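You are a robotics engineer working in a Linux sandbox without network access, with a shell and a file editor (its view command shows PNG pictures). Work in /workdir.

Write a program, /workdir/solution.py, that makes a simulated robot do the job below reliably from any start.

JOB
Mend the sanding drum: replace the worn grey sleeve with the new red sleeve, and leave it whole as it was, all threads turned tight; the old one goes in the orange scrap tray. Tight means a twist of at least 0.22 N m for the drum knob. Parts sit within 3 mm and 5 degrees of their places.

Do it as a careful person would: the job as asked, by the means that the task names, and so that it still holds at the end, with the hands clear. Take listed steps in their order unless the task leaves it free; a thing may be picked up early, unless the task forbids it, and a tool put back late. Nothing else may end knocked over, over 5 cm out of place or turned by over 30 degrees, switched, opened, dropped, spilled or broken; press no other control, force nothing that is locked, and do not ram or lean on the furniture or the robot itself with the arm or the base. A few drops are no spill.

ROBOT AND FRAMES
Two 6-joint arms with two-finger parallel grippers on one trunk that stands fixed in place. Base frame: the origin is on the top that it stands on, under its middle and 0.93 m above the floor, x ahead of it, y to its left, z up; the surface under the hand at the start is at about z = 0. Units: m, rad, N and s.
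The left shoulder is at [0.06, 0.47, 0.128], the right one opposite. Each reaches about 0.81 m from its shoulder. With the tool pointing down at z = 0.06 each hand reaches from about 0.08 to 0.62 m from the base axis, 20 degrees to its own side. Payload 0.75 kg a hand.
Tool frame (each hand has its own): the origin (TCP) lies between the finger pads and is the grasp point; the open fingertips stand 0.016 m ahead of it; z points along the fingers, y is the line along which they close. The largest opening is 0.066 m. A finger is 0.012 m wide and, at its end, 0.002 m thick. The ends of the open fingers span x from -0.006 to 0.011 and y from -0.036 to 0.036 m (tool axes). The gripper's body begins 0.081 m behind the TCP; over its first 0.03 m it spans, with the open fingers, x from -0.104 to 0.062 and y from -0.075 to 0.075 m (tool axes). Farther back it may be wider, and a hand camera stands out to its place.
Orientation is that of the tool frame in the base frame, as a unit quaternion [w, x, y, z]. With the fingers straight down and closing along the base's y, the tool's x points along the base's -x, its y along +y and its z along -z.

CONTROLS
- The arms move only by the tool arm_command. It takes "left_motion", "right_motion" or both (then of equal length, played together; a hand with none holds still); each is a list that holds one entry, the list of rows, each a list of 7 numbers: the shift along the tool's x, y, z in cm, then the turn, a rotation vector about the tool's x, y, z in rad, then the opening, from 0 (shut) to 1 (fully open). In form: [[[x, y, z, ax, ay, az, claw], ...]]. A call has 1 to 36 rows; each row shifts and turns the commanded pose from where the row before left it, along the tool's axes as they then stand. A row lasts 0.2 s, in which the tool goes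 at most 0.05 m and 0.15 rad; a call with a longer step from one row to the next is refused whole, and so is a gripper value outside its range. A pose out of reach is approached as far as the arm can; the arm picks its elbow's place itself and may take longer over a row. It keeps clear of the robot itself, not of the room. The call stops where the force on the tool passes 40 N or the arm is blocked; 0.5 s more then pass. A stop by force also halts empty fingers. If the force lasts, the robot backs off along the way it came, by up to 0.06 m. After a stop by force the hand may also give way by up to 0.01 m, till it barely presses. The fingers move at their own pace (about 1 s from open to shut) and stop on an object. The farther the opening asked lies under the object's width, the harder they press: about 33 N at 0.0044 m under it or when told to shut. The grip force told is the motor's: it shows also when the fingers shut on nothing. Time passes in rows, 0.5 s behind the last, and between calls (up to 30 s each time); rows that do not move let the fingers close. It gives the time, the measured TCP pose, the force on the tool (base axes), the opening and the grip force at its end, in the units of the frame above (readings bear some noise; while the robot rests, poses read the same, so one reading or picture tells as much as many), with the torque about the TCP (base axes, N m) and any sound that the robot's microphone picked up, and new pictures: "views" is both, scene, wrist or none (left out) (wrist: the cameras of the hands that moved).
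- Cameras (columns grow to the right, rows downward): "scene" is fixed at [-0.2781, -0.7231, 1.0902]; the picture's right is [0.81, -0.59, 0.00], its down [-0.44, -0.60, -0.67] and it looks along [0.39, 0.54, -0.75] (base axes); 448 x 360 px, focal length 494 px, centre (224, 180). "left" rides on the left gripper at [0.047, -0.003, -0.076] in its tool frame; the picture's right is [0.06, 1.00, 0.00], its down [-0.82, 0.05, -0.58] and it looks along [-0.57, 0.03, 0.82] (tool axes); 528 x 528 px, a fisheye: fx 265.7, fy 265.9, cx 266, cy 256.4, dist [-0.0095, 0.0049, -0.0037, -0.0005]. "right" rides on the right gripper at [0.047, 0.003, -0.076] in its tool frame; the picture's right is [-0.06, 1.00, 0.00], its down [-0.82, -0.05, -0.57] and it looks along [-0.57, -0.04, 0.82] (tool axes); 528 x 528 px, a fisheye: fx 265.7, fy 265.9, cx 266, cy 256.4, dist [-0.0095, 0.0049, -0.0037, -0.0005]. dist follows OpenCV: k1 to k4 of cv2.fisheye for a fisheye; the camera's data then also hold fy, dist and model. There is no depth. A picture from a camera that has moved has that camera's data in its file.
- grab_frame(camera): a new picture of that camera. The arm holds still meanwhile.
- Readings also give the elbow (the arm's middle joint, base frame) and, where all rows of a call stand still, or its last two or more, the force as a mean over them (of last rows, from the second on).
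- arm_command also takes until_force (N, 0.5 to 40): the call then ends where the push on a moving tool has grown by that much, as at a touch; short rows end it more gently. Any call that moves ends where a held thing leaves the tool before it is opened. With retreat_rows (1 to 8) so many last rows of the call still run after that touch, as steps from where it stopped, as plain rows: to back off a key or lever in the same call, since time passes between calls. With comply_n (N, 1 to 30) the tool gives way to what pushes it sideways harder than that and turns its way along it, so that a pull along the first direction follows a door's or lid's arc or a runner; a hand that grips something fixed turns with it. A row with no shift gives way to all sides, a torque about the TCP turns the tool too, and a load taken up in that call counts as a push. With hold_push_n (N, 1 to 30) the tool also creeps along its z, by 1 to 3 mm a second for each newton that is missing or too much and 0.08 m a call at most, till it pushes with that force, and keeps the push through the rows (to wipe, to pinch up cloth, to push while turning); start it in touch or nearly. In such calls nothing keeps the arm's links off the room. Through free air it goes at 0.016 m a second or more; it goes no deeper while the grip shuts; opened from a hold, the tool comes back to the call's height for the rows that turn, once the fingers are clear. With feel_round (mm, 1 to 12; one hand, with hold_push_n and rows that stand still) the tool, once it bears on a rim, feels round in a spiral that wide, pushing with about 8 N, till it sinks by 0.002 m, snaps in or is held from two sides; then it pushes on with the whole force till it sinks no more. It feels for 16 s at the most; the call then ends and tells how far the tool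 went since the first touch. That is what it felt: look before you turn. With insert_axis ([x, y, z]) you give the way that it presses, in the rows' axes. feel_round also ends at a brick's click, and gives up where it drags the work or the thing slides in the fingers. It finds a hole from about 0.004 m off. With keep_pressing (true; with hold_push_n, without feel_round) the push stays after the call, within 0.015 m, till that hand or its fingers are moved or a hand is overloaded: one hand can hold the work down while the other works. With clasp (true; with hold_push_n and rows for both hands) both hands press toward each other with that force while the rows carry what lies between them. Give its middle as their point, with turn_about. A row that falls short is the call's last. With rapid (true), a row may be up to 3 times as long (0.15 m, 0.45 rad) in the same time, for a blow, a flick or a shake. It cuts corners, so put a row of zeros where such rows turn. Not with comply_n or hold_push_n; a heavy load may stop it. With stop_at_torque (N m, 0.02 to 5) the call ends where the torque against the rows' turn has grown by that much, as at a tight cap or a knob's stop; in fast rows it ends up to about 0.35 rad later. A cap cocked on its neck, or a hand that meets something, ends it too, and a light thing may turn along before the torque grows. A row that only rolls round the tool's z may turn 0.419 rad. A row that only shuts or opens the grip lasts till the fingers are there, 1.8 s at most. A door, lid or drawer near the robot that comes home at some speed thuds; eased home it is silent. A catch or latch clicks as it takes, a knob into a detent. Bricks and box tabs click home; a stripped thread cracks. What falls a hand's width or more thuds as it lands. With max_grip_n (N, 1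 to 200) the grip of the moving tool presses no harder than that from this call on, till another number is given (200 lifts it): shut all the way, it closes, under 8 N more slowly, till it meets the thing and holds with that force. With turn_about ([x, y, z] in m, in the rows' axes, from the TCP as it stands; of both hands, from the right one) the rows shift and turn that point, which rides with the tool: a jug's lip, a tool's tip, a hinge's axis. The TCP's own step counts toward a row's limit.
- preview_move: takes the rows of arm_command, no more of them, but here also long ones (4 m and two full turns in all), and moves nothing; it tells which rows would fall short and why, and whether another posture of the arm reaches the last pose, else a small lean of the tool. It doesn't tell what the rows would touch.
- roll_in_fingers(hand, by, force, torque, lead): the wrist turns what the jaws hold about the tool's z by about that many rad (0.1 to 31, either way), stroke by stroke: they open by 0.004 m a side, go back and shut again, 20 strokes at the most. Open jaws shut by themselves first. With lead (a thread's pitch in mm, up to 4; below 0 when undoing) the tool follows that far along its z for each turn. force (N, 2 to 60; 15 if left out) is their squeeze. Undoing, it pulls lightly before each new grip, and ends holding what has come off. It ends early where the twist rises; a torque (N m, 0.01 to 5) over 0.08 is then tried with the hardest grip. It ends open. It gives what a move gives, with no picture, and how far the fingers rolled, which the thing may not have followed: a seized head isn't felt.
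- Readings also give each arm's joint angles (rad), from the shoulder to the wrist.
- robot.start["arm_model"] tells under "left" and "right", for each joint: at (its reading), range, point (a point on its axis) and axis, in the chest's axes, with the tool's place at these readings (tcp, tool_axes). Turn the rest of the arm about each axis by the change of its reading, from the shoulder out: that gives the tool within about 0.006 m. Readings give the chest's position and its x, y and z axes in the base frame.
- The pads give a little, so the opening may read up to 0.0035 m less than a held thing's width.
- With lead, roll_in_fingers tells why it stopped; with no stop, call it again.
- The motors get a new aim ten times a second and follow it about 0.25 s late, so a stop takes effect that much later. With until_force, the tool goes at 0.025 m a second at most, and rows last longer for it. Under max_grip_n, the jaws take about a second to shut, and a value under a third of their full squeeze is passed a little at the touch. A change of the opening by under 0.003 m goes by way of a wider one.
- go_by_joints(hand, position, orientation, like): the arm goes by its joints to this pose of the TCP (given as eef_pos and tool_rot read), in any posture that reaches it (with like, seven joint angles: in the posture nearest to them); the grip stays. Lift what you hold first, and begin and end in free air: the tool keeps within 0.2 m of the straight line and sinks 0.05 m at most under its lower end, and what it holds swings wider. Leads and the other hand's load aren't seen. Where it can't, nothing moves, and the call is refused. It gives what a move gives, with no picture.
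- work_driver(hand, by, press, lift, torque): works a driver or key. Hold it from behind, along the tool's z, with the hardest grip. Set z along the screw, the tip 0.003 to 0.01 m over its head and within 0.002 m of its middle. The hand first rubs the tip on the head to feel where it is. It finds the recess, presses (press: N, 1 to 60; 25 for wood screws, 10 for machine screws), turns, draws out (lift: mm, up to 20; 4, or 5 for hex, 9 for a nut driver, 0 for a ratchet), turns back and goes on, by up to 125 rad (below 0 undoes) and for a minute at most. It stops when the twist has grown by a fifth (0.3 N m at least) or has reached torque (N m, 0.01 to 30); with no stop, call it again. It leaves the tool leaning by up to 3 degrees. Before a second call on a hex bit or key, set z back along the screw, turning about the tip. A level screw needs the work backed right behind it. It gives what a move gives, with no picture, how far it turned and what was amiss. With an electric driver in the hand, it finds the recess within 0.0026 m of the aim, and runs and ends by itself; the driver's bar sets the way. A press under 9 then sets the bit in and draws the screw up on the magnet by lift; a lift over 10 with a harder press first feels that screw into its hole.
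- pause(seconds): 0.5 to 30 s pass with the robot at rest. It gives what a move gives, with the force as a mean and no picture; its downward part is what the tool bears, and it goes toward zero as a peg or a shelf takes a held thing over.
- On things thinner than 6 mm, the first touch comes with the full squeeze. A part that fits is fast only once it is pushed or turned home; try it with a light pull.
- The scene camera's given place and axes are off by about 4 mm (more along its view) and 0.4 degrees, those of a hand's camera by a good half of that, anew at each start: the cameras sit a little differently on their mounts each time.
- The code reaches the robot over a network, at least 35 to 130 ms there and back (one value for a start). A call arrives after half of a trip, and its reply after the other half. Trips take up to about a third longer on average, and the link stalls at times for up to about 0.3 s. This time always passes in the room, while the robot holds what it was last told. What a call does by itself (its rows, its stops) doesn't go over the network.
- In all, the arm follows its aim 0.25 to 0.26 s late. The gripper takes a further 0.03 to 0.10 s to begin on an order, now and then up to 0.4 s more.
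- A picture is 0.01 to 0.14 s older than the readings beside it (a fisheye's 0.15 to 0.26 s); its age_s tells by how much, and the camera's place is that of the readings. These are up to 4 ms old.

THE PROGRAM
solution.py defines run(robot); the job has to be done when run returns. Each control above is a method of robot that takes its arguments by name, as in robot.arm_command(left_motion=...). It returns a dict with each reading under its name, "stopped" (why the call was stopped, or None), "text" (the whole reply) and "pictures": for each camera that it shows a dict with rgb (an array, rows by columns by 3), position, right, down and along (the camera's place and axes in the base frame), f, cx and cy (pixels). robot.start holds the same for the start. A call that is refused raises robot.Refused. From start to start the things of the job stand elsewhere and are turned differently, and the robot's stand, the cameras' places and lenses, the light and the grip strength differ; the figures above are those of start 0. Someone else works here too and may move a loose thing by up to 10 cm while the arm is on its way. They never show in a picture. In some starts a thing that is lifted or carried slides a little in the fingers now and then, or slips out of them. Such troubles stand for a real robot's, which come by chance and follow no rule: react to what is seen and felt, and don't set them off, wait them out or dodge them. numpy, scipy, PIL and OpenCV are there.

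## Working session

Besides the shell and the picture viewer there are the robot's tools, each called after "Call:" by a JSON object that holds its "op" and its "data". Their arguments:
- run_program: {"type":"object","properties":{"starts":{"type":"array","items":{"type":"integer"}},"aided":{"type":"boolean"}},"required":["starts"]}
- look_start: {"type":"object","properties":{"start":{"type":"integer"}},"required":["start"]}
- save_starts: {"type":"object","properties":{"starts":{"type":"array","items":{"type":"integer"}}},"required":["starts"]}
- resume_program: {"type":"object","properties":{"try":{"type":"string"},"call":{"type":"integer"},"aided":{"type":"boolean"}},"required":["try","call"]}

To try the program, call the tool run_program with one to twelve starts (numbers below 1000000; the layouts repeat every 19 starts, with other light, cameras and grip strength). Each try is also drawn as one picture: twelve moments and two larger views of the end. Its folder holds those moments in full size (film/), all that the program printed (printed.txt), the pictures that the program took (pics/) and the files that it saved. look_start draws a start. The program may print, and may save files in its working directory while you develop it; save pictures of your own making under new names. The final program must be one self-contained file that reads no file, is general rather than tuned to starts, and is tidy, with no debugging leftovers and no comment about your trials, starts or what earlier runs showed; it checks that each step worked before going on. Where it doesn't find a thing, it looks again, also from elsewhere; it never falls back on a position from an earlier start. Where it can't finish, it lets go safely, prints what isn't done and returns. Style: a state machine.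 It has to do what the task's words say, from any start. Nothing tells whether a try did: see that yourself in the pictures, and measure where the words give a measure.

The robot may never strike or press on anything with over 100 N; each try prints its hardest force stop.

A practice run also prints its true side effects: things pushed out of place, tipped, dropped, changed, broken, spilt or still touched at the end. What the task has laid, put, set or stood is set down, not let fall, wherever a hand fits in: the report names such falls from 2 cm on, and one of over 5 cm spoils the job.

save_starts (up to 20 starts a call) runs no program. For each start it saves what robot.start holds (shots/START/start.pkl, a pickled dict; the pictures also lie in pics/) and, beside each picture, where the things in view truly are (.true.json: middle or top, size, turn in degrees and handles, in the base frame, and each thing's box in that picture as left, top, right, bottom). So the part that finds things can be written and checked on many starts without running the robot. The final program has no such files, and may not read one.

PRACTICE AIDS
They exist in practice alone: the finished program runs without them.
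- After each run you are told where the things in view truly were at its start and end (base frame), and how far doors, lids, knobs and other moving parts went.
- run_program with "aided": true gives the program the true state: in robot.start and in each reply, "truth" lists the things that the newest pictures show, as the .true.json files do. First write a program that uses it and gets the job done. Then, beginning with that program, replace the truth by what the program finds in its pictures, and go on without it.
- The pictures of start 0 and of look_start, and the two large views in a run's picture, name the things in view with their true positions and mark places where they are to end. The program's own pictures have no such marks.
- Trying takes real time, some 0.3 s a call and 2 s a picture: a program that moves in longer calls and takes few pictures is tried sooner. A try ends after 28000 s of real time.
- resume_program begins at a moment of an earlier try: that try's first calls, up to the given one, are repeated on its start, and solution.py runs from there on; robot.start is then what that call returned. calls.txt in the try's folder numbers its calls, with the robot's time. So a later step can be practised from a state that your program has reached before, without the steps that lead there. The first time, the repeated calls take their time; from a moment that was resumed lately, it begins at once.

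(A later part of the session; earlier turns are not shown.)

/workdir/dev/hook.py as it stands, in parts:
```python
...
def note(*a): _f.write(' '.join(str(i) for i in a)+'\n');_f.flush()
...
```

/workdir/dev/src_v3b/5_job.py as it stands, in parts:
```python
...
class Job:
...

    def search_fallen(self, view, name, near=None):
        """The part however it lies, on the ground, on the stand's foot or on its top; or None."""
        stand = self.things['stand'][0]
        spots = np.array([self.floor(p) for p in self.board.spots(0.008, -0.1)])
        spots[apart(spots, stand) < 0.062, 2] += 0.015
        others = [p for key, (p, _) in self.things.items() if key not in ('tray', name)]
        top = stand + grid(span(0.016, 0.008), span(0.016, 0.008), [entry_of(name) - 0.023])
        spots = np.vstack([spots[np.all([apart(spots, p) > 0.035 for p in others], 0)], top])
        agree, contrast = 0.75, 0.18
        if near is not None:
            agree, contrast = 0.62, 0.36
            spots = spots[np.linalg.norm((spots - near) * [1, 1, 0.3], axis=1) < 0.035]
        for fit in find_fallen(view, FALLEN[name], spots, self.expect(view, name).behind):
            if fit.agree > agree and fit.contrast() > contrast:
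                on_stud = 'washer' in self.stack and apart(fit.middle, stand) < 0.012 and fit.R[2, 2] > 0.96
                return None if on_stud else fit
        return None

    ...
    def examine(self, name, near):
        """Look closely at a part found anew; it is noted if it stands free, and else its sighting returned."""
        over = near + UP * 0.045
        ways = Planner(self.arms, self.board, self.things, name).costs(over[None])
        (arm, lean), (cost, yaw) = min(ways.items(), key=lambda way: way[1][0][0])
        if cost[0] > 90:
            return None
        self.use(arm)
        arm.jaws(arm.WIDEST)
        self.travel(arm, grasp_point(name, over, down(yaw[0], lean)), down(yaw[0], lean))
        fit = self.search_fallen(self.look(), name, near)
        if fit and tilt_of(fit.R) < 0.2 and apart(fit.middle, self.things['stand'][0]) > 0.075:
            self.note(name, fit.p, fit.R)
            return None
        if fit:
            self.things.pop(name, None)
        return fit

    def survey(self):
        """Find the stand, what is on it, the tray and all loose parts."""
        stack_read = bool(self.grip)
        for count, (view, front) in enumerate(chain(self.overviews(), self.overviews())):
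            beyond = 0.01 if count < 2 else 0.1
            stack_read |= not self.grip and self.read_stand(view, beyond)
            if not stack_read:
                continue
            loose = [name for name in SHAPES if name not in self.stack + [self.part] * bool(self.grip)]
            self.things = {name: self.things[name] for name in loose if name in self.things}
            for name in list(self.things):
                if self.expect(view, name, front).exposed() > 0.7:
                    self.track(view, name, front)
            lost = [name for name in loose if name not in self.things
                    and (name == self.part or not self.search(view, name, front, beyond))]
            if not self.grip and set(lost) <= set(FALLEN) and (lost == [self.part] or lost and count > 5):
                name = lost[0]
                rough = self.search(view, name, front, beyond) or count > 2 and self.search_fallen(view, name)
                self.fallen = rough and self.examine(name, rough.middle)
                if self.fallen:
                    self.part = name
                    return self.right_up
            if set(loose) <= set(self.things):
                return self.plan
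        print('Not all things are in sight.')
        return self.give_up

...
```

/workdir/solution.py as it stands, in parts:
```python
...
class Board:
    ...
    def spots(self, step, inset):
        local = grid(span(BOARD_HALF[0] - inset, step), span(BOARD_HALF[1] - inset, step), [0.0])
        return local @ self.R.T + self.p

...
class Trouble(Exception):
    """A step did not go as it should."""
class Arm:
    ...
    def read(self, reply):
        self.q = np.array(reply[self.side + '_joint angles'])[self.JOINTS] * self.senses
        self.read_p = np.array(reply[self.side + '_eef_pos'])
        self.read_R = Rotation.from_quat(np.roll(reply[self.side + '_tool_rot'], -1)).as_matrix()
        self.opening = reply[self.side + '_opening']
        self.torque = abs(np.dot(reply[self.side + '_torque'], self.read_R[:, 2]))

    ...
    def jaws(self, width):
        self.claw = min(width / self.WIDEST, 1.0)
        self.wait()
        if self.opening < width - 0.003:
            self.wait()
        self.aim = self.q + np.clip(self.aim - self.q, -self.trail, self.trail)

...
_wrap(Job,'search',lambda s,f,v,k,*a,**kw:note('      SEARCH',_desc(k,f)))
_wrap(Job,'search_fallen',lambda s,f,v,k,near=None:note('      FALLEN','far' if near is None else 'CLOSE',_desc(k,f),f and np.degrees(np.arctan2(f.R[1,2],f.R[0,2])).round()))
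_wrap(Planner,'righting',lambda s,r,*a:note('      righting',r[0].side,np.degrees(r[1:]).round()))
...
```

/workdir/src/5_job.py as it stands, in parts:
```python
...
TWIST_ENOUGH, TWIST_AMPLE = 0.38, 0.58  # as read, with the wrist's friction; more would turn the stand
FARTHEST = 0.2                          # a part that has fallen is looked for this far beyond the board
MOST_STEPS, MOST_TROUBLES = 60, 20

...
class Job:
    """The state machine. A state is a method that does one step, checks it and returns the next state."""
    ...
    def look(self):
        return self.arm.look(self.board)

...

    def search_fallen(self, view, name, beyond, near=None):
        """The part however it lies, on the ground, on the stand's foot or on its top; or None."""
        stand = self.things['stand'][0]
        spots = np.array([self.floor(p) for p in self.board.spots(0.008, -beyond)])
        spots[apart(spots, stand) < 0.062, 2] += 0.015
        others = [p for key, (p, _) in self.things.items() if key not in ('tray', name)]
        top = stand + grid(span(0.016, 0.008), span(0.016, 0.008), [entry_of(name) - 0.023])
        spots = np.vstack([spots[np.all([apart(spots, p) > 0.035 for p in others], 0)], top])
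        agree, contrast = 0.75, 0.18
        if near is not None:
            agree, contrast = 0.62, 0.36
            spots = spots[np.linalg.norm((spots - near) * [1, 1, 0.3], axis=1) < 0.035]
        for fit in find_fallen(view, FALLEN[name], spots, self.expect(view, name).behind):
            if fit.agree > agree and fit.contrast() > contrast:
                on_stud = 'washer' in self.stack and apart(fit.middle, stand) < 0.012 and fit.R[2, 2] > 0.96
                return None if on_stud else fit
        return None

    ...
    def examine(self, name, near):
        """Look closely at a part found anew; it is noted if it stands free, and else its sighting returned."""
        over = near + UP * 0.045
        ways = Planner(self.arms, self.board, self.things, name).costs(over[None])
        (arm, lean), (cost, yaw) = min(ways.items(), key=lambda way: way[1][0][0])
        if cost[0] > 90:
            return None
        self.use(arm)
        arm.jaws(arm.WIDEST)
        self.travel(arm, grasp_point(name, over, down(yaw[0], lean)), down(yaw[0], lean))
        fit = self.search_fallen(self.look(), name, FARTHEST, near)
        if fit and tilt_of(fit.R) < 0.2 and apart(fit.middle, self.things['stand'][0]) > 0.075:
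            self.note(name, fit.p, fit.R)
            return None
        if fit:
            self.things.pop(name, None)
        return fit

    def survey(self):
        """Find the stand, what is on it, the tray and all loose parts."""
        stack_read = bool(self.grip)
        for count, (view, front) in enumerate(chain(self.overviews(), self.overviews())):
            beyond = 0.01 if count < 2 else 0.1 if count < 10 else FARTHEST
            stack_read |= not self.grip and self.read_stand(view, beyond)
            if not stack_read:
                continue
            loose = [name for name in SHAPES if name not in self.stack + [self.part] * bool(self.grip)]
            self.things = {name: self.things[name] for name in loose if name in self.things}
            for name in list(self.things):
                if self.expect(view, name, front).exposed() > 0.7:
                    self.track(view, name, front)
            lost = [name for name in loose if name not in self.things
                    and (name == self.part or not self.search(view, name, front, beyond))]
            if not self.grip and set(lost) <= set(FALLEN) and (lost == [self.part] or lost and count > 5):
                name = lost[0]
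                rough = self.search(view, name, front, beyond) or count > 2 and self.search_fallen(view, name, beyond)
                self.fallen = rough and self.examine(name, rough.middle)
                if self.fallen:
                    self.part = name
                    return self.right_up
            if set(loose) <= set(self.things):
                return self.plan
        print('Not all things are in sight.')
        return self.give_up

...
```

```bash
cd /workdir && sed -i "s/lambda s,f,v,k,near=None:note('      FALLEN'/lambda s,f,v,k,b,near=None:note('      FALLEN'/" dev/hook.py && grep -n "^##" runs/033_start9/log.txt runs/033_start16/log.txt | cut -c1-200; sed -n 100,330p runs/033_start9/log.txt | grep -v "sight \|SEARCH" | cut -c1-190 | head -150
```

```text
runs/033_start9/log.txt:112:## DROP knob 4 42 [281.8, -45.3, 213.2]
runs/033_start9/log.txt:113:## LANDED [0.506, 0.005, 0.012] 180 stand [0.281, -0.033, 0.079]
runs/033_start9/log.txt:114:## Trouble in deliver: the right arm stopped: the held thing left the tool
runs/033_start9/log.txt:252:## Not all things are in sight.
runs/033_start9/log.txt:255:## Not done: put the red on the drum; put the knob on the drum; tighten the knob; put the grey in the tray
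runs/033_start16/log.txt:110:## DROP knob 2 26 [368.3, 69.4, 218.5]
runs/033_start16/log.txt:111:## LANDED [0.244, 0.302, 0.029] 90 stand [0.371, 0.067, 0.079]
runs/033_start16/log.txt:112:## Trouble in deliver: the left arm stopped: the held thing left the tool
      on knob 0.94 {'black': 0.93, 'brass': 0.76} x1.00 [276.2, -35.4, 141.2] tilt 1 err [1.0, -1.9, -1.3] T[0.281, -0.033, 0.154] -153.0 tilt 0 rise 6.2
      jaws 0 0.0342 p [275.8, -35.7, 168.4]
      roll -5.65 j6 2.941 T 0.01 o 0.0342 p [275.1, -35.1, 171.2]
  [17] t168 r n 160 p [275.5, -35.3, 181.2] ax [0.4 0.2] yaw -130 off [-1.4, 0.7, -1.8] [-4.3  0.4 -0.2] o 0.0342 F [-0.1, -1.0, -4.0] elb 1.087
      held knob 0.96 {'black': 0.74, 'brass': 0.76} x0.80 [276.0, -34.6, 154.0] tilt 0 err [-0.1, -1.2, -0.5] T[0.282, -0.033, 0.166] 171.0 tilt 1 in tool [0.7, -0.1, 27.1]
      offset [0.7, 1.3, 143.0]
== lift knob t=168 real=291
  [18] t170 r n 157 p [275.8, -35.4, 190.3] ax [0.4 0.4] yaw -130 off [-1.4, 0.4, -2.0] [-4.4  0.5 -0.4] o 0.0342 F [-1.2, -2.0, -4.1] elb 1.059
      held knob 0.96 {'black': 0.75, 'brass': 0.74} x0.80 [276.2, -34.7, 163.1] tilt 0 err [0.1, -1.4, -1.4] T[0.282, -0.033, 0.176] 171.0 tilt 1 in tool [0.5, -0.2, 27.2]
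== deliver knob t=170 real=295
   SOUND heard: thud
## DROP knob 4 42 [281.8, -45.3, 213.2]
## LANDED [0.506, 0.005, 0.012] 180 stand [0.281, -0.033, 0.079]
## Trouble in deliver: the right arm stopped: the held thing left the tool
== recover knob t=176 real=303
      jaws 0.056 0.0555 p [281.8, -45.8, 213.0]
== survey knob t=179 real=306
  [19] t186 r n 275 p [261.6, -133.1, 300.5] ax [0.1 1.4] yaw -1 off [-0.1, 2.5, -0.5] [-4.   0.5 -1.3] o 0.0555 F [4.9, 6.7, 3.8] elb 1.159
      on knob None rise None
      stack ['grey', 'yellow', 'washer']
  [20] t197 l n 223 p [264.5, 169.9, 282.8] ax [-0.   1.3] yaw -1 off [1.3, 0.3, 0.3] [ 5.5  0.6 -2. ] o 0.0659 F [-6.2, 6.5, -6.1] elb 1.353
      on knob None rise None
      stack ['grey', 'yellow', 'washer']
  [21] t202 l n 199 p [364.2, 187.8, 290.8] ax [-0.5 -0.5] yaw 1 off [1.1, -1.2, -0.0] [ 5.2  0.6 -1.5] o 0.0659 F [-5.6, 4.6, -5.0] elb 1.075
  [22] t212 r n 177 p [364.8, -148.8, 288.5] ax [ 0.  -0.6] yaw 0 off [-0.8, 2.2, -0.5] [-3.9  0.7 -1.6] o 0.0555 F [-7.0, -7.5, -6.2] elb 0.874
      on knob None rise None
      stack ['grey', 'yellow', 'washer']
      FALLEN CLOSE knob None None
  [23] t238 r n 254 p [191.0, -80.3, 287.0] ax [0.9 0.1] yaw 0 off [1.7, 2.7, -1.0] [-4.2  0.4 -1.1] o 0.0555 F [2.0, 5.1, 0.7] elb 1.117
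      on knob None rise None
      stack ['grey', 'yellow', 'washer']
      FALLEN CLOSE knob 0.88 {'black': 0.64} x1.00 [497.2, -1.6, -1.2] tilt 12 err [-4.6, -3.1, -1.9] T[0.506, 0.005, 0.012] 107.0 tilt 180 130.0
  [24] t273 l n 247 p [194.0, 117.5, 284.7] ax [0.4 0.8] yaw 0 off [1.1, 0.5, -0.9] [ 5.2  0.8 -1.9] o 0.0659 F [-2.6, 7.1, -5.8] elb 1.286
      FALLEN CLOSE knob 0.82 {'black': 0.61, 'not brass': 1.0} x1.00 [503.2, 0.5, 22.5] tilt 178 err [2.8, -3.2, -1.0] T[0.506, 0.005, 0.012] 107.0 tilt 180 -106.0
  [25] t296 l n 96 p [295.8, 319.9, 242.3] ax [-0.2 -0.7] yaw -1 off [-0.5, 4.0, -0.3] [ 5.4  0.5 -2.6] o 0.0659 F [5.9, -3.7, 2.5] elb 1.812
      FALLEN CLOSE knob None None
  [26] t320 r n 154 p [294.8, -289.6, 238.2] ax [-0.3 -1.2] yaw 1 off [-3.2, -2.6, 0.3] [-3.9  0.7 -0. ] o 0.0555 F [-4.0, -3.4, -4.2] elb 1.756
      FALLEN CLOSE knob None None
  [27] t340 r n 219 p [269.9, 10.4, 281.2] ax [4.7 8.8] yaw -1 off [0.5, 4.1, -1.2] [-3.6  0.2 -2.2] o 0.0555 F [0.8, 2.3, -1.6] elb 0.45
      FALLEN CLOSE knob 0.91 {'black': 0.76, 'not brass': 1.0} x1.00 [504.0, 1.2, 19.6] tilt 179 err [3.7, -2.0, -3.9] T[0.506, 0.005, 0.012] 107.0 tilt 180 16.0
  [28] t374 l n 263 p [267.7, 32.9, 285.2] ax [-0.3  0. ] yaw 2 off [-1.1, -4.9, -3.9] [ 4.5  1.  -0.3] o 0.0659 F [-6.0, 10.8, -7.9] elb 0.422
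      FALLEN CLOSE knob 0.88 {'black': 0.73, 'not brass': 1.0} x1.00 [500.5, 3.0, 23.2] tilt 174 err [1.2, -0.9, -0.3] T[0.506, 0.005, 0.012] 107.0 tilt 180 -31.0
  [29] t400 l n 222 p [270.0, 169.1, 290.9] ax [1.  0.9] yaw -1 off [1.3, -0.8, 0.7] [ 5.4  0.6 -1.8] o 0.0659 F [6.1, -7.7, 5.2] elb 1.318
      on knob None rise None
      stack ['grey', 'yellow', 'washer']
      FALLEN CLOSE knob None None
  [30] t438 r n 230 p [267.3, -130.6, 283.4] ax [ 0.9 -2.1] yaw 1 off [-0.3, 1.8, 0.2] [-4.   0.3 -0.9] o 0.0555 F [-3.9, -6.5, -4.7] elb 1.169
      on knob None rise None
      stack ['grey', 'yellow', 'washer']
      FALLEN CLOSE knob 0.82 {'black': 0.65} x1.00 [619.1, -40.0, 1.4] tilt 30 err [117.7, -48.9, -0.6] T[0.506, 0.005, 0.012] 107.0 tilt 180 -101.0
  [31] t470 r n 181 p [364.3, -150.1, 288.3] ax [-1.1  0.5] yaw 0 off [-1.5, 1.9, -0.6] [-3.8  0.5 -1.5] o 0.0555 F [-7.8, -7.0, -6.7] elb 0.88
      on knob None rise None
      stack ['grey', 'yellow', 'washer']
      FALLEN CLOSE knob 0.75 {'black': 0.68} x1.00 [603.8, -34.4, 6.1] tilt 41 err [102.1, -45.1, 2.8] T[0.506, 0.005, 0.012] 107.0 tilt 180 -101.0
  [32] t507 l n 194 p [364.5, 186.8, 286.5] ax [-0.1  0.6] yaw 1 off [1.1, -1.9, 0.6] [ 5.1  0.5 -1.4] o 0.0659 F [-7.5, 6.7, -7.0] elb 1.084
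      FALLEN CLOSE knob 0.89 {'black': 0.62} x1.00 [598.1, 223.0, -0.1] tilt 20 err [101.7, 219.6, -1.3] T[0.506, 0.005, 0.012] 107.0 tilt 180 -2.0
  [33] t532 l n 248 p [197.0, 119.2, 286.6] ax [0.3 0.4] yaw 0 off [0.6, 0.6, -0.4] [ 5.3  0.7 -1.8] o 0.0659 F [3.1, -7.4, 3.7] elb 1.286
      FALLEN CLOSE knob 0.81 {'black': 0.64, 'not brass': 1.0} x1.00 [500.3, 1.1, 25.0] tilt 173 err [1.3, -2.4, 1.6] T[0.506, 0.005, 0.012] 107.0 tilt 180 -9.0
  [34] t566 r n 251 p [193.4, -77.8, 281.4] ax [-0.1 -1.2] yaw 1 off [1.0, 2.6, -1.8] [-4.2  0.4 -1.1] o 0.0555 F [-2.1, -7.0, -6.0] elb 1.089
      on knob None rise None
      stack ['grey', 'yellow', 'washer']
      FALLEN CLOSE knob 0.86 {'black': 0.65} x1.00 [496.9, -0.1, -1.4] tilt 7 err [-4.8, -2.9, -2.0] T[0.506, 0.005, 0.012] 107.0 tilt 180 162.0
  [35] t596 r n 165 p [294.7, -286.9, 241.7] ax [-0.6  1. ] yaw 1 off [-3.9, -1.9, -0.0] [-3.8  0.9 -0.2] o 0.0555 F [4.9, 4.7, 3.0] elb 1.751
      FALLEN CLOSE knob None None
  [36] t622 l n 88 p [295.9, 323.0, 238.7] ax [0.9 0.6] yaw -1 off [-0.7, 4.1, 0.3] [ 5.5  0.3 -2.6] o 0.0659 F [-5.4, 3.0, -4.5] elb 1.829
      FALLEN CLOSE knob None None
  [37] t648 l n 263 p [267.9, 32.1, 287.1] ax [-0.  -0.1] yaw 3 off [0.9, -5.5, -1.3] [ 4.6  0.7 -0.3] o 0.0659 F [-6.9, 11.7, -8.4] elb 0.45
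      FALLEN CLOSE knob 0.89 {'black': 0.75, 'not brass': 1.0} x1.00 [505.7, 1.6, 17.6] tilt 178 err [5.4, -2.1, -5.9] T[0.506, 0.005, 0.012] 107.0 tilt 180 -80.0
  [38] t679 r n 214 p [269.9, 9.9, 277.6] ax [4.8 8.3] yaw -1 off [0.0, 3.9, -3.3] [-3.5  0.6 -2.1] o 0.0555 F [0.0, -1.8, -3.1] elb 0.466
      FALLEN CLOSE knob 0.93 {'black': 0.73} x1.00 [648.4, -75.3, -1.8] tilt 52 err [139.2, -77.0, -6.7] T[0.506, 0.005, 0.012] 107.0 tilt 180 170.0
## Not all things are in sight.
== give_up knob t=679 real=1170
      jaws 0.056 0.0555 p [268.6, 8.9, 284.4]
## Not done: put the red on the drum; put the knob on the drum; tighten the knob; put the grey in the tray
```

```bash
cd /workdir && cp dev/src_v3b/5_job.py /tmp/v3b.py && python3 - <<'E'
p='src/5_job.py';s=open(p).read()
def rep(a,b):
    global s
    assert s.count(a)==1,(a,s.count(a));s=s.replace(a,b)
rep('def search_fallen(self, view, name, beyond, near=None):','def search_fallen(self, view, name, near=None):')
rep('self.board.spots(0.008, -beyond)','self.board.spots(0.008, -0.1)')
rep('self.search_fallen(self.look(), name, FARTHEST, near)','self.search_fallen(self.look(), name, near)')
rep('0.01 if count < 2 else 0.1 if count < 10 else FARTHEST','0.01 if count < 2 else 0.1')
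rep('self.search_fallen(view, name, beyond)','self.search_fallen(view, name)')
rep('FARTHEST = 0.2                          # a part that has fallen is looked for this far beyond the board\n','')
open(p,'w').write(s)
E
sed -i "s/lambda s,f,v,k,b,near=None:note('      FALLEN'/lambda s,f,v,k,near=None:note('      FALLEN'/" dev/hook.py
diff /tmp/v3b.py src/5_job.py
cat > dev/loose.py <<'E'

# ---- test: the knob is let go just after it was lifted clear
_done=[];_lift=Job.lift
def lift(self):
    if self.part=='knob' and not _done:
        _done.append(1);self.arm.jaws(0.056);note('## LET GO');raise Trouble('test')
    return _lift(self)
lift.__name__='lift';Job.lift=lift
_plan=Job.plan
def plan(self):
    if self.stack and 'knob' not in self.stack and not self.grip:note('## test ends');return self.give_up
    return _plan(self)
plan.__name__='plan';Job.plan=plan
def print(*a):note('##',*a)
E
./mk.sh dev && cat dev/loose.py >> solution.py
```

```text
284,287c284,285
<         def colour(name, seat, *colours):
<             return Sighting(stand.view, SHAPES[name], stand.on_axis(seat)).looks('black', *colours)
< 
<         stack = list(takewhile(lambda name: name in SLEEVES, [colour('grey', seat, *SLEEVES) for seat in SEATS[:2]]))
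---
>         colours = [Sighting(stand.view, SHAPES['grey'], stand.on_axis(z)).looks('black', *SLEEVES) for z in SEATS[:2]]
>         stack = list(takewhile(lambda name: name in SLEEVES, colours))
291,292c289,293
<             stand = fit(stack)
<             stack += ['washer'] * (colour('washer', SEATS[2], 'steel') == 'steel')
---
>             washer = Sighting(stand.view, SHAPES['washer'], fit(stack).on_axis(SEATS[2]))
>             if washer.looks('black', 'steel') == 'steel':
>                 washer.refine([0.001, 0.001, 0.001, 0.01, 0.01, 1e-4])
>                 if self.part != 'washer' or washer.agree > 0.62 and washer.match()[0] > 0.3:      # not cocked
>                     stack.append('washer')
640c641,642
<         if arm.roll(arm.q[5] - arm.ROLL_LIMIT, step=0.3, stop_at_torque=0.7) or not last:
---
>         found_loose = last and self.strokes == 1
>         if not found_loose and arm.roll(arm.q[5] - arm.ROLL_LIMIT, step=0.3, stop_at_torque=0.7) or not last:
1842 solution.py
```

Call:
{"op": "run_program", "data": {"starts": [9,4,12], "aided": true}}

```text
start 9: the program ran to its end; ended at 245 s after 133 calls; force stops 0; side effects: none; picture: runs/034_start9/film.png
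truly, at the start (base frame, m): sanding drum stand middle [0.282, -0.033, 0.079], turned -87.0 degrees; new red sleeve middle [0.171, 0.103, 0.03], turned 110.0 degrees; yellow sleeve middle [0.282, -0.033, 0.104], turned -87.0 degrees; flange washer middle [0.282, -0.033, 0.129], turned -87.0 degrees; drum knob middle [0.282, -0.033, 0.146], turned -87.0 degrees; worn grey sleeve middle [0.282, -0.033, 0.066], turned -87.0 degrees; scrap top [0.254, -0.205, 0.015], turned -84.0 degrees; orange scrap tray middle [0.254, -0.205, 0.025], turned -84.0 degrees; sanding drum kit board middle [0.28, 0.019, 0.006], turned -84.0 degrees; sanding drum leaflet middle [0.631, 0.073, 0.133], turned -86.0 degrees
truly, at the end (base frame, m): sanding drum stand middle [0.282, -0.033, 0.079], turned -86.0 degrees; new red sleeve middle [0.171, 0.103, 0.03], turned 110.0 degrees; yellow sleeve middle [0.282, -0.033, 0.104], turned -86.0 degrees; flange washer middle [0.282, -0.033, 0.129], turned -86.0 degrees; drum knob middle [0.38, -0.191, 0.023], turned 0.0 degrees; worn grey sleeve middle [0.282, -0.033, 0.066], turned -86.0 degrees; scrap top [0.254, -0.205, 0.015], turned -84.0 degrees; long cardboard box middle [0.34, -0.68, 0.1], turned -178.0 degrees; orange scrap tray middle [0.254, -0.205, 0.025], turned -84.0 degrees; spare bar lamp middle [0.128, 0.767, 0.011], turned -172.0 degrees

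start 4: the program ran to its end; ended at 234 s after 116 calls; force stops 0; side effects: none; picture: runs/034_start4/film.png
truly, at the start (base frame, m): sanding drum stand middle [0.353, 0.065, 0.079], turned -94.0 degrees; new red sleeve middle [0.347, 0.196, 0.03], turned -123.0 degrees; yellow sleeve middle [0.353, 0.065, 0.104], turned -94.0 degrees; flange washer middle [0.353, 0.065, 0.129], turned -94.0 degrees; drum knob middle [0.353, 0.065, 0.146], turned -94.0 degrees; worn grey sleeve middle [0.353, 0.065, 0.066], turned -94.0 degrees; scrap top [0.289, -0.147, 0.015], turned -83.0 degrees; orange scrap tray middle [0.289, -0.147, 0.025], turned -83.0 degrees; sanding drum kit board middle [0.314, 0.077, 0.006], turned -83.0 degrees; sanding drum leaflet middle [0.654, 0.038, 0.133], turned -92.0 degrees
truly, at the end (base frame, m): sanding drum stand middle [0.353, 0.065, 0.079], turned -94.0 degrees; new red sleeve middle [0.347, 0.196, 0.03], turned -123.0 degrees; yellow sleeve middle [0.353, 0.065, 0.104], turned -94.0 degrees; flange washer middle [0.353, 0.065, 0.129], turned -94.0 degrees; drum knob middle [0.257, 0.213, 0.023], turned -1.0 degrees; worn grey sleeve middle [0.353, 0.065, 0.066], turned -94.0 degrees; scrap top [0.289, -0.147, 0.015], turned -83.0 degrees; long cardboard box middle [0.34, -0.68, 0.1], turned -178.0 degrees; orange scrap tray middle [0.289, -0.147, 0.025], turned -83.0 degrees; sanding drum kit board middle [0.314, 0.077, 0.006], turned -83.0 degrees

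start 12: the program ran to its end; ended at 280 s after 146 calls; force stops 0; side effects: none; picture: runs/034_start12/film.png
truly, at the start (base frame, m): sanding drum stand middle [0.224, -0.118, 0.079], turned -98.0 degrees; new red sleeve middle [0.256, 0.152, 0.03], turned -68.0 degrees; yellow sleeve middle [0.224, -0.118, 0.104], turned -98.0 degrees; flange washer middle [0.224, -0.118, 0.129], turned -98.0 degrees; drum knob middle [0.224, -0.118, 0.146], turned -98.0 degrees; worn grey sleeve middle [0.224, -0.118, 0.066], turned -98.0 degrees; scrap top [0.209, -0.282, 0.015], turned -86.0 degrees; orange scrap tray middle [0.209, -0.282, 0.025], turned -86.0 degrees; spare bar lamp middle [0.128, 0.667, 0.011], turned -172.0 degrees
truly, at the end (base frame, m): sanding drum stand middle [0.224, -0.118, 0.079], turned -97.0 degrees; new red sleeve middle [0.256, 0.152, 0.03], turned -68.0 degrees; yellow sleeve middle [0.224, -0.118, 0.104], turned -97.0 degrees; flange washer middle [0.224, -0.118, 0.129], turned -97.0 degrees; drum knob middle [0.333, -0.215, 0.023], turned -119.0 degrees; worn grey sleeve middle [0.224, -0.118, 0.066], turned -97.0 degrees; scrap top [0.209, -0.282, 0.015], turned -86.0 degrees; orange scrap tray middle [0.209, -0.282, 0.025], turned -86.0 degrees; long cardboard box middle [0.34, -0.78, 0.1], turned -178.0 degrees; spare bar lamp middle [0.128, 0.667, 0.011], turned -172.0 degrees; sanding drum leaflet middle [0.614, -0.206, 0.133], turned -88.0 degrees
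```

```bash
cd /workdir && for s in 9 4 12; do echo "--- $s"; sed -n '/LET GO/,$p' runs/034_start$s/log.txt | grep -E "^==|^##|roll|on knob|offset|STOP" | cut -c1-170 | head -24; done
```

```text
--- 9
## LET GO
## Trouble in lift: test
== recover knob t=186 real=322
== survey knob t=190 real=324
      on knob 0.98 {'black': 0.81, 'brass': 0.56} x1.00 [277.3, -29.6, 140.3] tilt 0 err [0.3, 2.4, -2.2] T[0.282, -0.033, 0.154] -67.0 tilt 0 rise 5.3
== plan knob t=198 real=337
== unscrew knob t=198 real=337
      roll 1.35 j6 -2.428 T 0.01 o 0.0564 p [278.5, -26.8, 212.8]
      on knob 0.95 {'black': 0.94, 'brass': 0.8} x1.00 [277.7, -33.1, 141.2] tilt 0 err [0.6, -1.0, -1.3] T[0.282, -0.033, 0.154] -67.0 tilt 0 rise 6.2
      offset [-1.0, -1.0, 140.2]
== lift knob t=217 real=364
== deliver knob t=219 real=368
== set_down knob t=225 real=378
## test ends
== give_up knob t=236 real=396
## Not done: put the red on the drum; put the knob on the drum; tighten the knob; put the grey in the tray
--- 4
## LET GO
## Trouble in lift: test
== recover knob t=174 real=294
== survey knob t=177 real=297
      on knob 0.93 {'black': 0.88, 'brass': 0.45} x0.95 [352.0, 62.9, 142.0] tilt 0 err [0.6, -1.7, -0.5] T[0.353, 0.065, 0.154] 175.0 tilt 0 rise 7.0
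== plan knob t=182 real=305
== unscrew knob t=182 real=306
      roll 3.33 j6 -2.426 T 0.03 o 0.0563 p [354.4, 63.0, 210.3]
      on knob 0.97 {'black': 0.64, 'brass': 0.55} x1.00 [351.0, 64.4, 141.7] tilt 1 err [-0.3, -0.2, -0.8] T[0.353, 0.065, 0.154] 175.0 tilt 0 rise 6.7
      offset [-1.2, 1.3, 136.2]
== lift knob t=203 real=336
== deliver knob t=205 real=342
== set_down knob t=213 real=354
## test ends
== give_up knob t=225 real=370
## Not done: put the red on the drum; put the knob on the drum; tighten the knob; put the grey in the tray
--- 12
## LET GO
## Trouble in lift: test
== recover knob t=207 real=340
== survey knob t=211 real=344
      on knob 0.88 {'black': 0.8, 'brass': 0.34} x1.00 [221.4, -115.8, 142.5] tilt 0 err [-0.2, -1.0, 0.0] T[0.224, -0.118, 0.154] 177.0 tilt 0 rise 7.5
== plan knob t=228 real=367
== unscrew knob t=235 real=374
      roll 1.28 j6 -2.429 T 0.01 o 0.0564 p [225.8, -113.5, 211.2]
      on knob 0.95 {'black': 0.95, 'brass': 0.81} x1.00 [221.9, -115.3, 141.5] tilt 0 err [0.2, -0.6, -1.0] T[0.224, -0.118, 0.154] 177.0 tilt 0 rise 6.5
      offset [-0.3, -1.4, 135.7]
== lift knob t=252 real=402
== deliver knob t=255 real=407
== set_down knob t=260 real=415
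## test ends
== give_up knob t=271 real=433
## Not done: put the red on the drum; put the knob on the drum; tighten the knob; put the grey in the tray
```

```bash
cd /workdir && mkdir -p dev/src_v4 && cp src/*.py dev/src_v4/ && ./mk.sh && awk 'length>120' solution.py | head; python3 -m pyflakes solution.py 2>&1 | head -5; python3 - <<'E'
import ast,re
s=open('solution.py').read();t=ast.parse(s)
names=set()
for n in ast.walk(t):
    if isinstance(n,(ast.FunctionDef,ast.ClassDef)):names.add(n.name)
    if isinstance(n,ast.Name) and isinstance(n.ctx,ast.Store) and n.id.isupper():names.add(n.id)
print([n for n in names if len(re.findall(r'\b'+n+r'\b',s))<2])
print(re.findall(r'.*(?:open\(|pickle|truth|debug|TODO|trial|earlier|start \d).*',s))
print(re.findall(r'.*print\(.*',s))
E
md5sum solution.py; cat src/1_view.py
```

```text
1766 solution.py
python3.13: No module named pyflakes
[]
[]
["                print(f'Trouble in {state.__name__}: {trouble}')", "        print('Not all things are in sight.')", "        print('Done: the drum has its new sleeve, the knob is tight and the worn sleeve is in the tray.')", "                print(f'Trouble in {step.__name__}: {trouble}')", "        print('Not done:', '; '.join(left) or 'the last check')"]
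d4c40f535f31430fe7b244bd9b7bf017  solution.py

# ---------------------------------------------------------------- pictures

# Colours relative to the mat: log(R/G), log(B/G), log brightness, and the spread of each.
COLOURS = {
    'blue': ((-0.12, 0.16, -0.1), (0.09, 0.06, 0.6)),
    'red': ((0.63, -0.11, -0.75), (0.14, 0.1, 0.7)),
    'yellow': ((0.24, -0.72, -0.25), (0.1, 0.19, 0.7)),
    'grey': ((0.19, -0.07, -0.5), (0.1, 0.07, 0.6)),
    'tan': ((0.25, -0.36, -0.2), (0.11, 0.11, 0.7)),
    'warm tan': ((0.37, -0.34, -0.15), (0.14, 0.14, 0.8)),
    'orange': ((0.66, -0.62, -0.1), (0.18, 0.24, 0.5)),
    'shaded orange': ((0.78, -0.72, -0.5), (0.18, 0.28, 0.7)),
    'black': ((0.08, 0.04, -1.0), (0.10, 0.08, 0.45)),
    'steel': ((0.09, 0.05, 0.05), (0.06, 0.05, 0.5)),
    'brass': ((0.28, -0.80, -0.4), (0.16, 0.35, 0.6)),
}

# Straight edges of a finger's outline (mm, tool frame, from its pad): ends and outward direction.
FINGER_EDGES = (((7.0, 0, 17.1), (-0.2, 0, 17.2), (0, -1, 0), 5),
                ((-3.1, 0.4, 13.4), (-17.4, 4.4, -25.3), (-1, -1, 0), 14),
                ((8.7, 4.3, 13.5), (13.3, 13.5, -8.8), (1, 0, 1), 12))
FINGER_OUTLINE = ((-27, 7, -50), (-19.1, 4.9, -30), (-1.7, 0, 17.2), (8, 0, 17.1), (8.2, 3.3, 16),
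                  (14.6, 16, -15), (21, 32, -46), (21, 70, -60), (-30, 70, -90))


def finger_points(points, opening, side):
    return (np.array(points) / 1000 + [0, opening / 2, 0]) * [1, side, 1]


class View:
    """A picture of a hand camera and the pose (t, R) from which it was taken."""

    def __init__(self, picture):
        self.lens = picture
        self.rgb = picture['rgb'].astype(np.float32)
        self.t = np.array(picture['position'], float)
        self.R = orthonormal(np.array([picture['right'], picture['down'], picture['along']]).T)
        self.log = np.log(cv2.GaussianBlur(self.rgb, (0, 0), 0.6) + 12)
        self.clear = np.zeros(self.rgb.shape[:2], np.float32)
        cv2.circle(self.clear, (int(picture['cx']), int(picture['cy'])), 275, 1, -1)
        self.clear[:3] = self.clear[425:] = self.clear[:, :3] = self.clear[:, -3:] = 0
        self.mat = np.median(self.rgb[20:200, 100:430].reshape(-1, 3), 0)
        self.cache = {}

    def project(self, X, t=None, R=None):
        C = (X - (self.t if t is None else t)) @ (self.R if R is None else R)
        lens = self.lens
        r = np.hypot(C[..., 0], C[..., 1]) + 1e-12
        angle = np.arctan2(r, C[..., 2])
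        gain = angle * np.polyval([*lens['dist'][::-1], 1], angle * angle) / r
        return np.stack([lens['cx'] + lens['f'] * gain * C[..., 0],
                         lens['cy'] + lens['fy'] * gain * C[..., 1]], -1)

    @staticmethod
    def sample(image, uv):
        flat = uv.reshape(-1, 2).astype(np.float32)
        padded = np.resize(flat, (len(flat) // 1024 + 1, 1024, 2))
        values = cv2.remap(image, padded, None, cv2.INTER_LINEAR)
        return values.reshape(-1, *image.shape[2:])[:len(flat)].reshape(uv.shape[:-1] + image.shape[2:])

    def shows(self, X):
        return self.sample(self.clear, self.project(X)) > 0.99

    def normals(self, P, tangents, outward=None):
        """Picture points of the edge points P, and the edge's normals there."""
        uv = self.project(P)
        along = self.project(P + tangents * 1e-4) - uv
        n = unit(along[..., ::-1] * [1, -1])
        if outward is not None:
            n *= np.sign(((self.project(P + outward * 1e-4) - uv) * n).sum(-1, keepdims=True))
        return uv, n

    def profiles(self, image, uv, n, offsets):
        return self.sample(image, uv[:, None] + offsets[None, :, None] * n[:, None])

    def hide_fingers(self, p, R, opening):
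        for side in (1, -1):
            corners = finger_points(FINGER_OUTLINE, opening, side) @ R.T + p
            outline = np.concatenate([np.linspace(a, b, 8) for a, b in zip(corners, np.roll(corners, -1, 0))])
            polygon = [self.project(outline).round().astype(np.int32)]
            cv2.fillPoly(self.clear, polygon, 0)
            cv2.polylines(self.clear, polygon, True, 0, 5)

    def colour(self, name):
        """How much each pixel looks like this colour, from 0 to 1."""
        if name.startswith('not '):
            return self.cache.setdefault(name, (self.colour(name[4:]) < 0.1).astype(np.float32))
        if 'tone' not in self.cache:
            r, g, b = cv2.split(np.log((cv2.GaussianBlur(self.rgb, (0, 0), 0.8) + 4) / (self.mat + 4)))
            self.cache['tone'] = r - g, b - g, (r + g + b) / 3
        if name not in self.cache:
            off = sum(((tone - mean) / spread) ** 2 for tone, mean, spread in zip(self.cache['tone'], *COLOURS[name]))
            glare = 0.6 * (self.rgb.min(2) > 235) * (name in ('steel', 'brass'))
            self.cache[name] = np.maximum(np.exp(-0.5 * off), glare).astype(np.float32)
        return self.cache[name]

    def edge_score(self, uv, n):
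        """How clearly an edge with normal n passes through uv, from 0 to 1."""
        if 'edges' not in self.cache:
            gx, gy = (cv2.Sobel(self.log, cv2.CV_32F, *d) / 8 for d in ((1, 0), (0, 1)))
            S = np.stack([(gx * gx).sum(2), (gx * gy).sum(2), (gy * gy).sum(2)], -1)
            strength = cv2.dilate(S[..., 0] + S[..., 2], np.ones((3, 3)))
            self.cache['edges'] = S / (strength + 0.02 ** 2)[..., None] * self.clear[..., None]
        S = self.sample(self.cache['edges'], uv)
        return S[..., 0] * n[..., 0] ** 2 + 2 * S[..., 1] * n[..., 0] * n[..., 1] + S[..., 2] * n[..., 1] ** 2

    def nearest_edges(self, uv, n, reach):
        """For each point, the offset along n to the most likely edge, and whether there is one."""
        offsets = span(reach + 1, 0.5)
        L = self.profiles(self.rgb, uv, n, span(reach + 2, 0.5))
        slope = np.linalg.norm(L[:, 4:] - L[:, :-4], axis=2) / np.sqrt(L.mean((1, 2)) + 10)[:, None]
        crest = (slope >= np.roll(slope, 1, 1)) & (slope >= np.roll(slope, -1, 1)) & (slope > 0.5)
        offset, score = peak(slope, offsets, crest * np.sqrt(slope) / (1 + (offsets / reach) ** 2))
        return offset, score > 0

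    def fit_mount(self, p, R, opening):
        """The camera's pose in the tool frame, from the outline of the fingers."""
        t0, R0 = self.t, self.R = R.T @ (self.t - p), R.T @ self.R
        P, T, N = (np.concatenate(x) for x in zip(*[
            (finger_points(np.linspace(a, b, count), opening, side),
             np.tile(unit(np.subtract(b, a)) * [1, side, 1], (count, 1)),
             np.tile(np.multiply(outward, [1, side, 1]), (count, 1)))
            for side in (1, -1) for a, b, outward, count in FINGER_EDGES]))
        for reach, scale in ((20, 5), (10, 2), (5, 1), (3, 0.5)):
            uv, n = self.normals(P, T, N)
            L = self.profiles(self.rgb, uv, n, span(reach + 2, 0.5)).mean(2)
            rise = (L[:, 5:-3] - L[:, 3:-5]) * (L[:, :-8] < 80)
            offset, score = peak(rise, span(reach, 0.5), rise)
            good = score > 8
            r = self.fit_camera(P[good], (uv + offset[:, None] * n)[good], n[good],
                                t0, R0, (0.002, 0.003), scale)
        return self.t, self.R, np.sum(np.abs(r) < 1) / len(P)

    def fit_camera(self, P, seen, n, t0, R0, sigma, scale):
        """Move the camera so that the points P fall on the edges seen; returns what is left, in pixels."""
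        for _ in range(4):
            d, r = robust_step(
                lambda d: ((self.project(P, self.t + d[:3], rot(d[3:]) @ self.R) - seen) * n).sum(1),
                np.r_[self.t - t0, rotvec(self.R @ R0.T)], np.repeat(sigma, 3), scale)
            self.t, self.R = self.t + d[:3], rot(d[3:]) @ self.R
        return r


class Board:
    """The kit board, whose cream border is the reference for the cameras."""

    def __init__(self, x, y, yaw):
        self.p, self.R, self.yaw = np.array([x, y, MAT_Z]), rot(UP * yaw), yaw
        self.edge, self.tangents, self.outward = self.outline(0.004, 0.005)

    def outline(self, inset, step):
        half = BOARD_HALF - inset
        rows = []
        for k in (0, 1):
            along, across = self.R[:, k], self.R[:, 1 - k]
            rows += [(self.p + along * u + side * across * half[1 - k], along, side * across)
                     for side in (1, -1) for u in span(half[k] - 0.008, step)]
        return [np.array(x) for x in zip(*rows)]

    def margin(self, X):
        """How far inside the board's edge these points lie."""
        return (BOARD_HALF - np.abs((X[..., :2] - self.p[:2]) @ self.R[:2, :2])).min(-1)

    def spots(self, step, inset):
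        local = grid(span(BOARD_HALF[0] - inset, step), span(BOARD_HALF[1] - inset, step), [0.0])
        return local @ self.R.T + self.p

    def find_border(self, view, reach):
        """Where the green of the mat gives way to the border, near each expected edge point."""
        uv, n = view.normals(self.edge, self.tangents, self.outward)
        rgb = view.profiles(view.rgb, uv, n, span(reach + 9, 0.5))
        light, red = rgb.sum(2) + 1, rgb[..., 0]
        warmth = (red - rgb[..., 1]) / light

        def at(A, k):
            return A[:, 18 + k:A.shape[1] - 18 + k]

        rise = (at(red, 1) - at(red, -1)) / (at(red, -6) + 10)
        inside = (at(warmth, -5) + at(warmth, -9) + at(warmth, -14)) / 3
        outside = (at(warmth, 8) + at(warmth, 12) + at(warmth, 17)) / 3
        likely = ((outside - inside > 0.018) & (inside < 0.012) & (inside > -0.11) & (outside < 0.12)
                  & (at(light, -14) > 120) & (at(light, 17) > 150) & (at(light, 3) > at(light, -8) * 1.05)
                  & (np.abs(at(light, -14) / at(light, -6) - 1) < 0.2)
                  & (rise >= np.roll(rise, 1, 1)) & (rise >= np.roll(rise, -1, 1)))
        offset, score = peak(rise, span(reach, 0.5), rise * likely)
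        good = score > 0.04
        return self.edge[good], (uv + offset[:, None] * n)[good], n[good]

    def locate(self, view, doubt):
        """Correct the view's pose, whose turn is in doubt by so much; returns how many edge points agree."""
        t0, R0 = view.t, view.R
        for reach, scale in ((40, 12), (20, 5), (10, 3), (5, 1.5), (3, 0.8)):
            if reach <= 1300 * doubt:
                r = view.fit_camera(*self.find_border(view, reach), t0, R0, (0.001 + doubt / 8, doubt), scale)
        inside = self.spots(0.01, 0.015)
        tones = view.sample(view.rgb, view.project(inside))[view.shows(inside)]
        if len(tones) > 30:
            greenness = np.log((tones[:, 1] + 4) ** 2 / (tones[:, 0] + 4) / (tones[:, 2] + 4))
            view.mat = np.median(tones[np.abs(greenness - np.percentile(greenness, 65)) < 0.06], 0)
        return int(np.sum(np.abs(r) < 1.2))

    @staticmethod
    def search(view):
        """Likely places of the board: rectangles that are greener inside than outside."""
        cell = 0.01
        xs, ys = np.arange(-0.3, 0.9, cell), np.arange(-0.7, 0.7, cell)
        ground = grid(xs, ys, [MAT_Z])
        smooth = np.log(cv2.GaussianBlur(view.rgb, (0, 0), 2) + 4)
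        green = view.sample(smooth[..., 1] - smooth[..., 0], view.project(ground))
        green = np.where(view.shows(ground), green, np.nan).reshape(len(xs), len(ys))
        centres = grid(np.arange(0.12, 0.5, cell), span(0.28, cell))
        ranked = []
        for yaw in np.radians(np.arange(-180, 0, 3)):
            edge, _, outward = Board(0, 0, yaw).outline(0, 0.04)
            inner, outer = (green[tuple(np.round(
                (centres[:, None] + (edge + outward * d)[:, :2] - [xs[0], ys[0]]) / cell).astype(int).T)]
                for d in (-0.018, 0.018))
            score = np.nansum(np.clip(inner - outer, -0.1, 0.14) - 0.04, 0)
            ranked.append((score.max(), *centres[score.argmax()], yaw))
        return [Board(*row[1:]) for row in sorted(ranked, reverse=True)[:3]]
```

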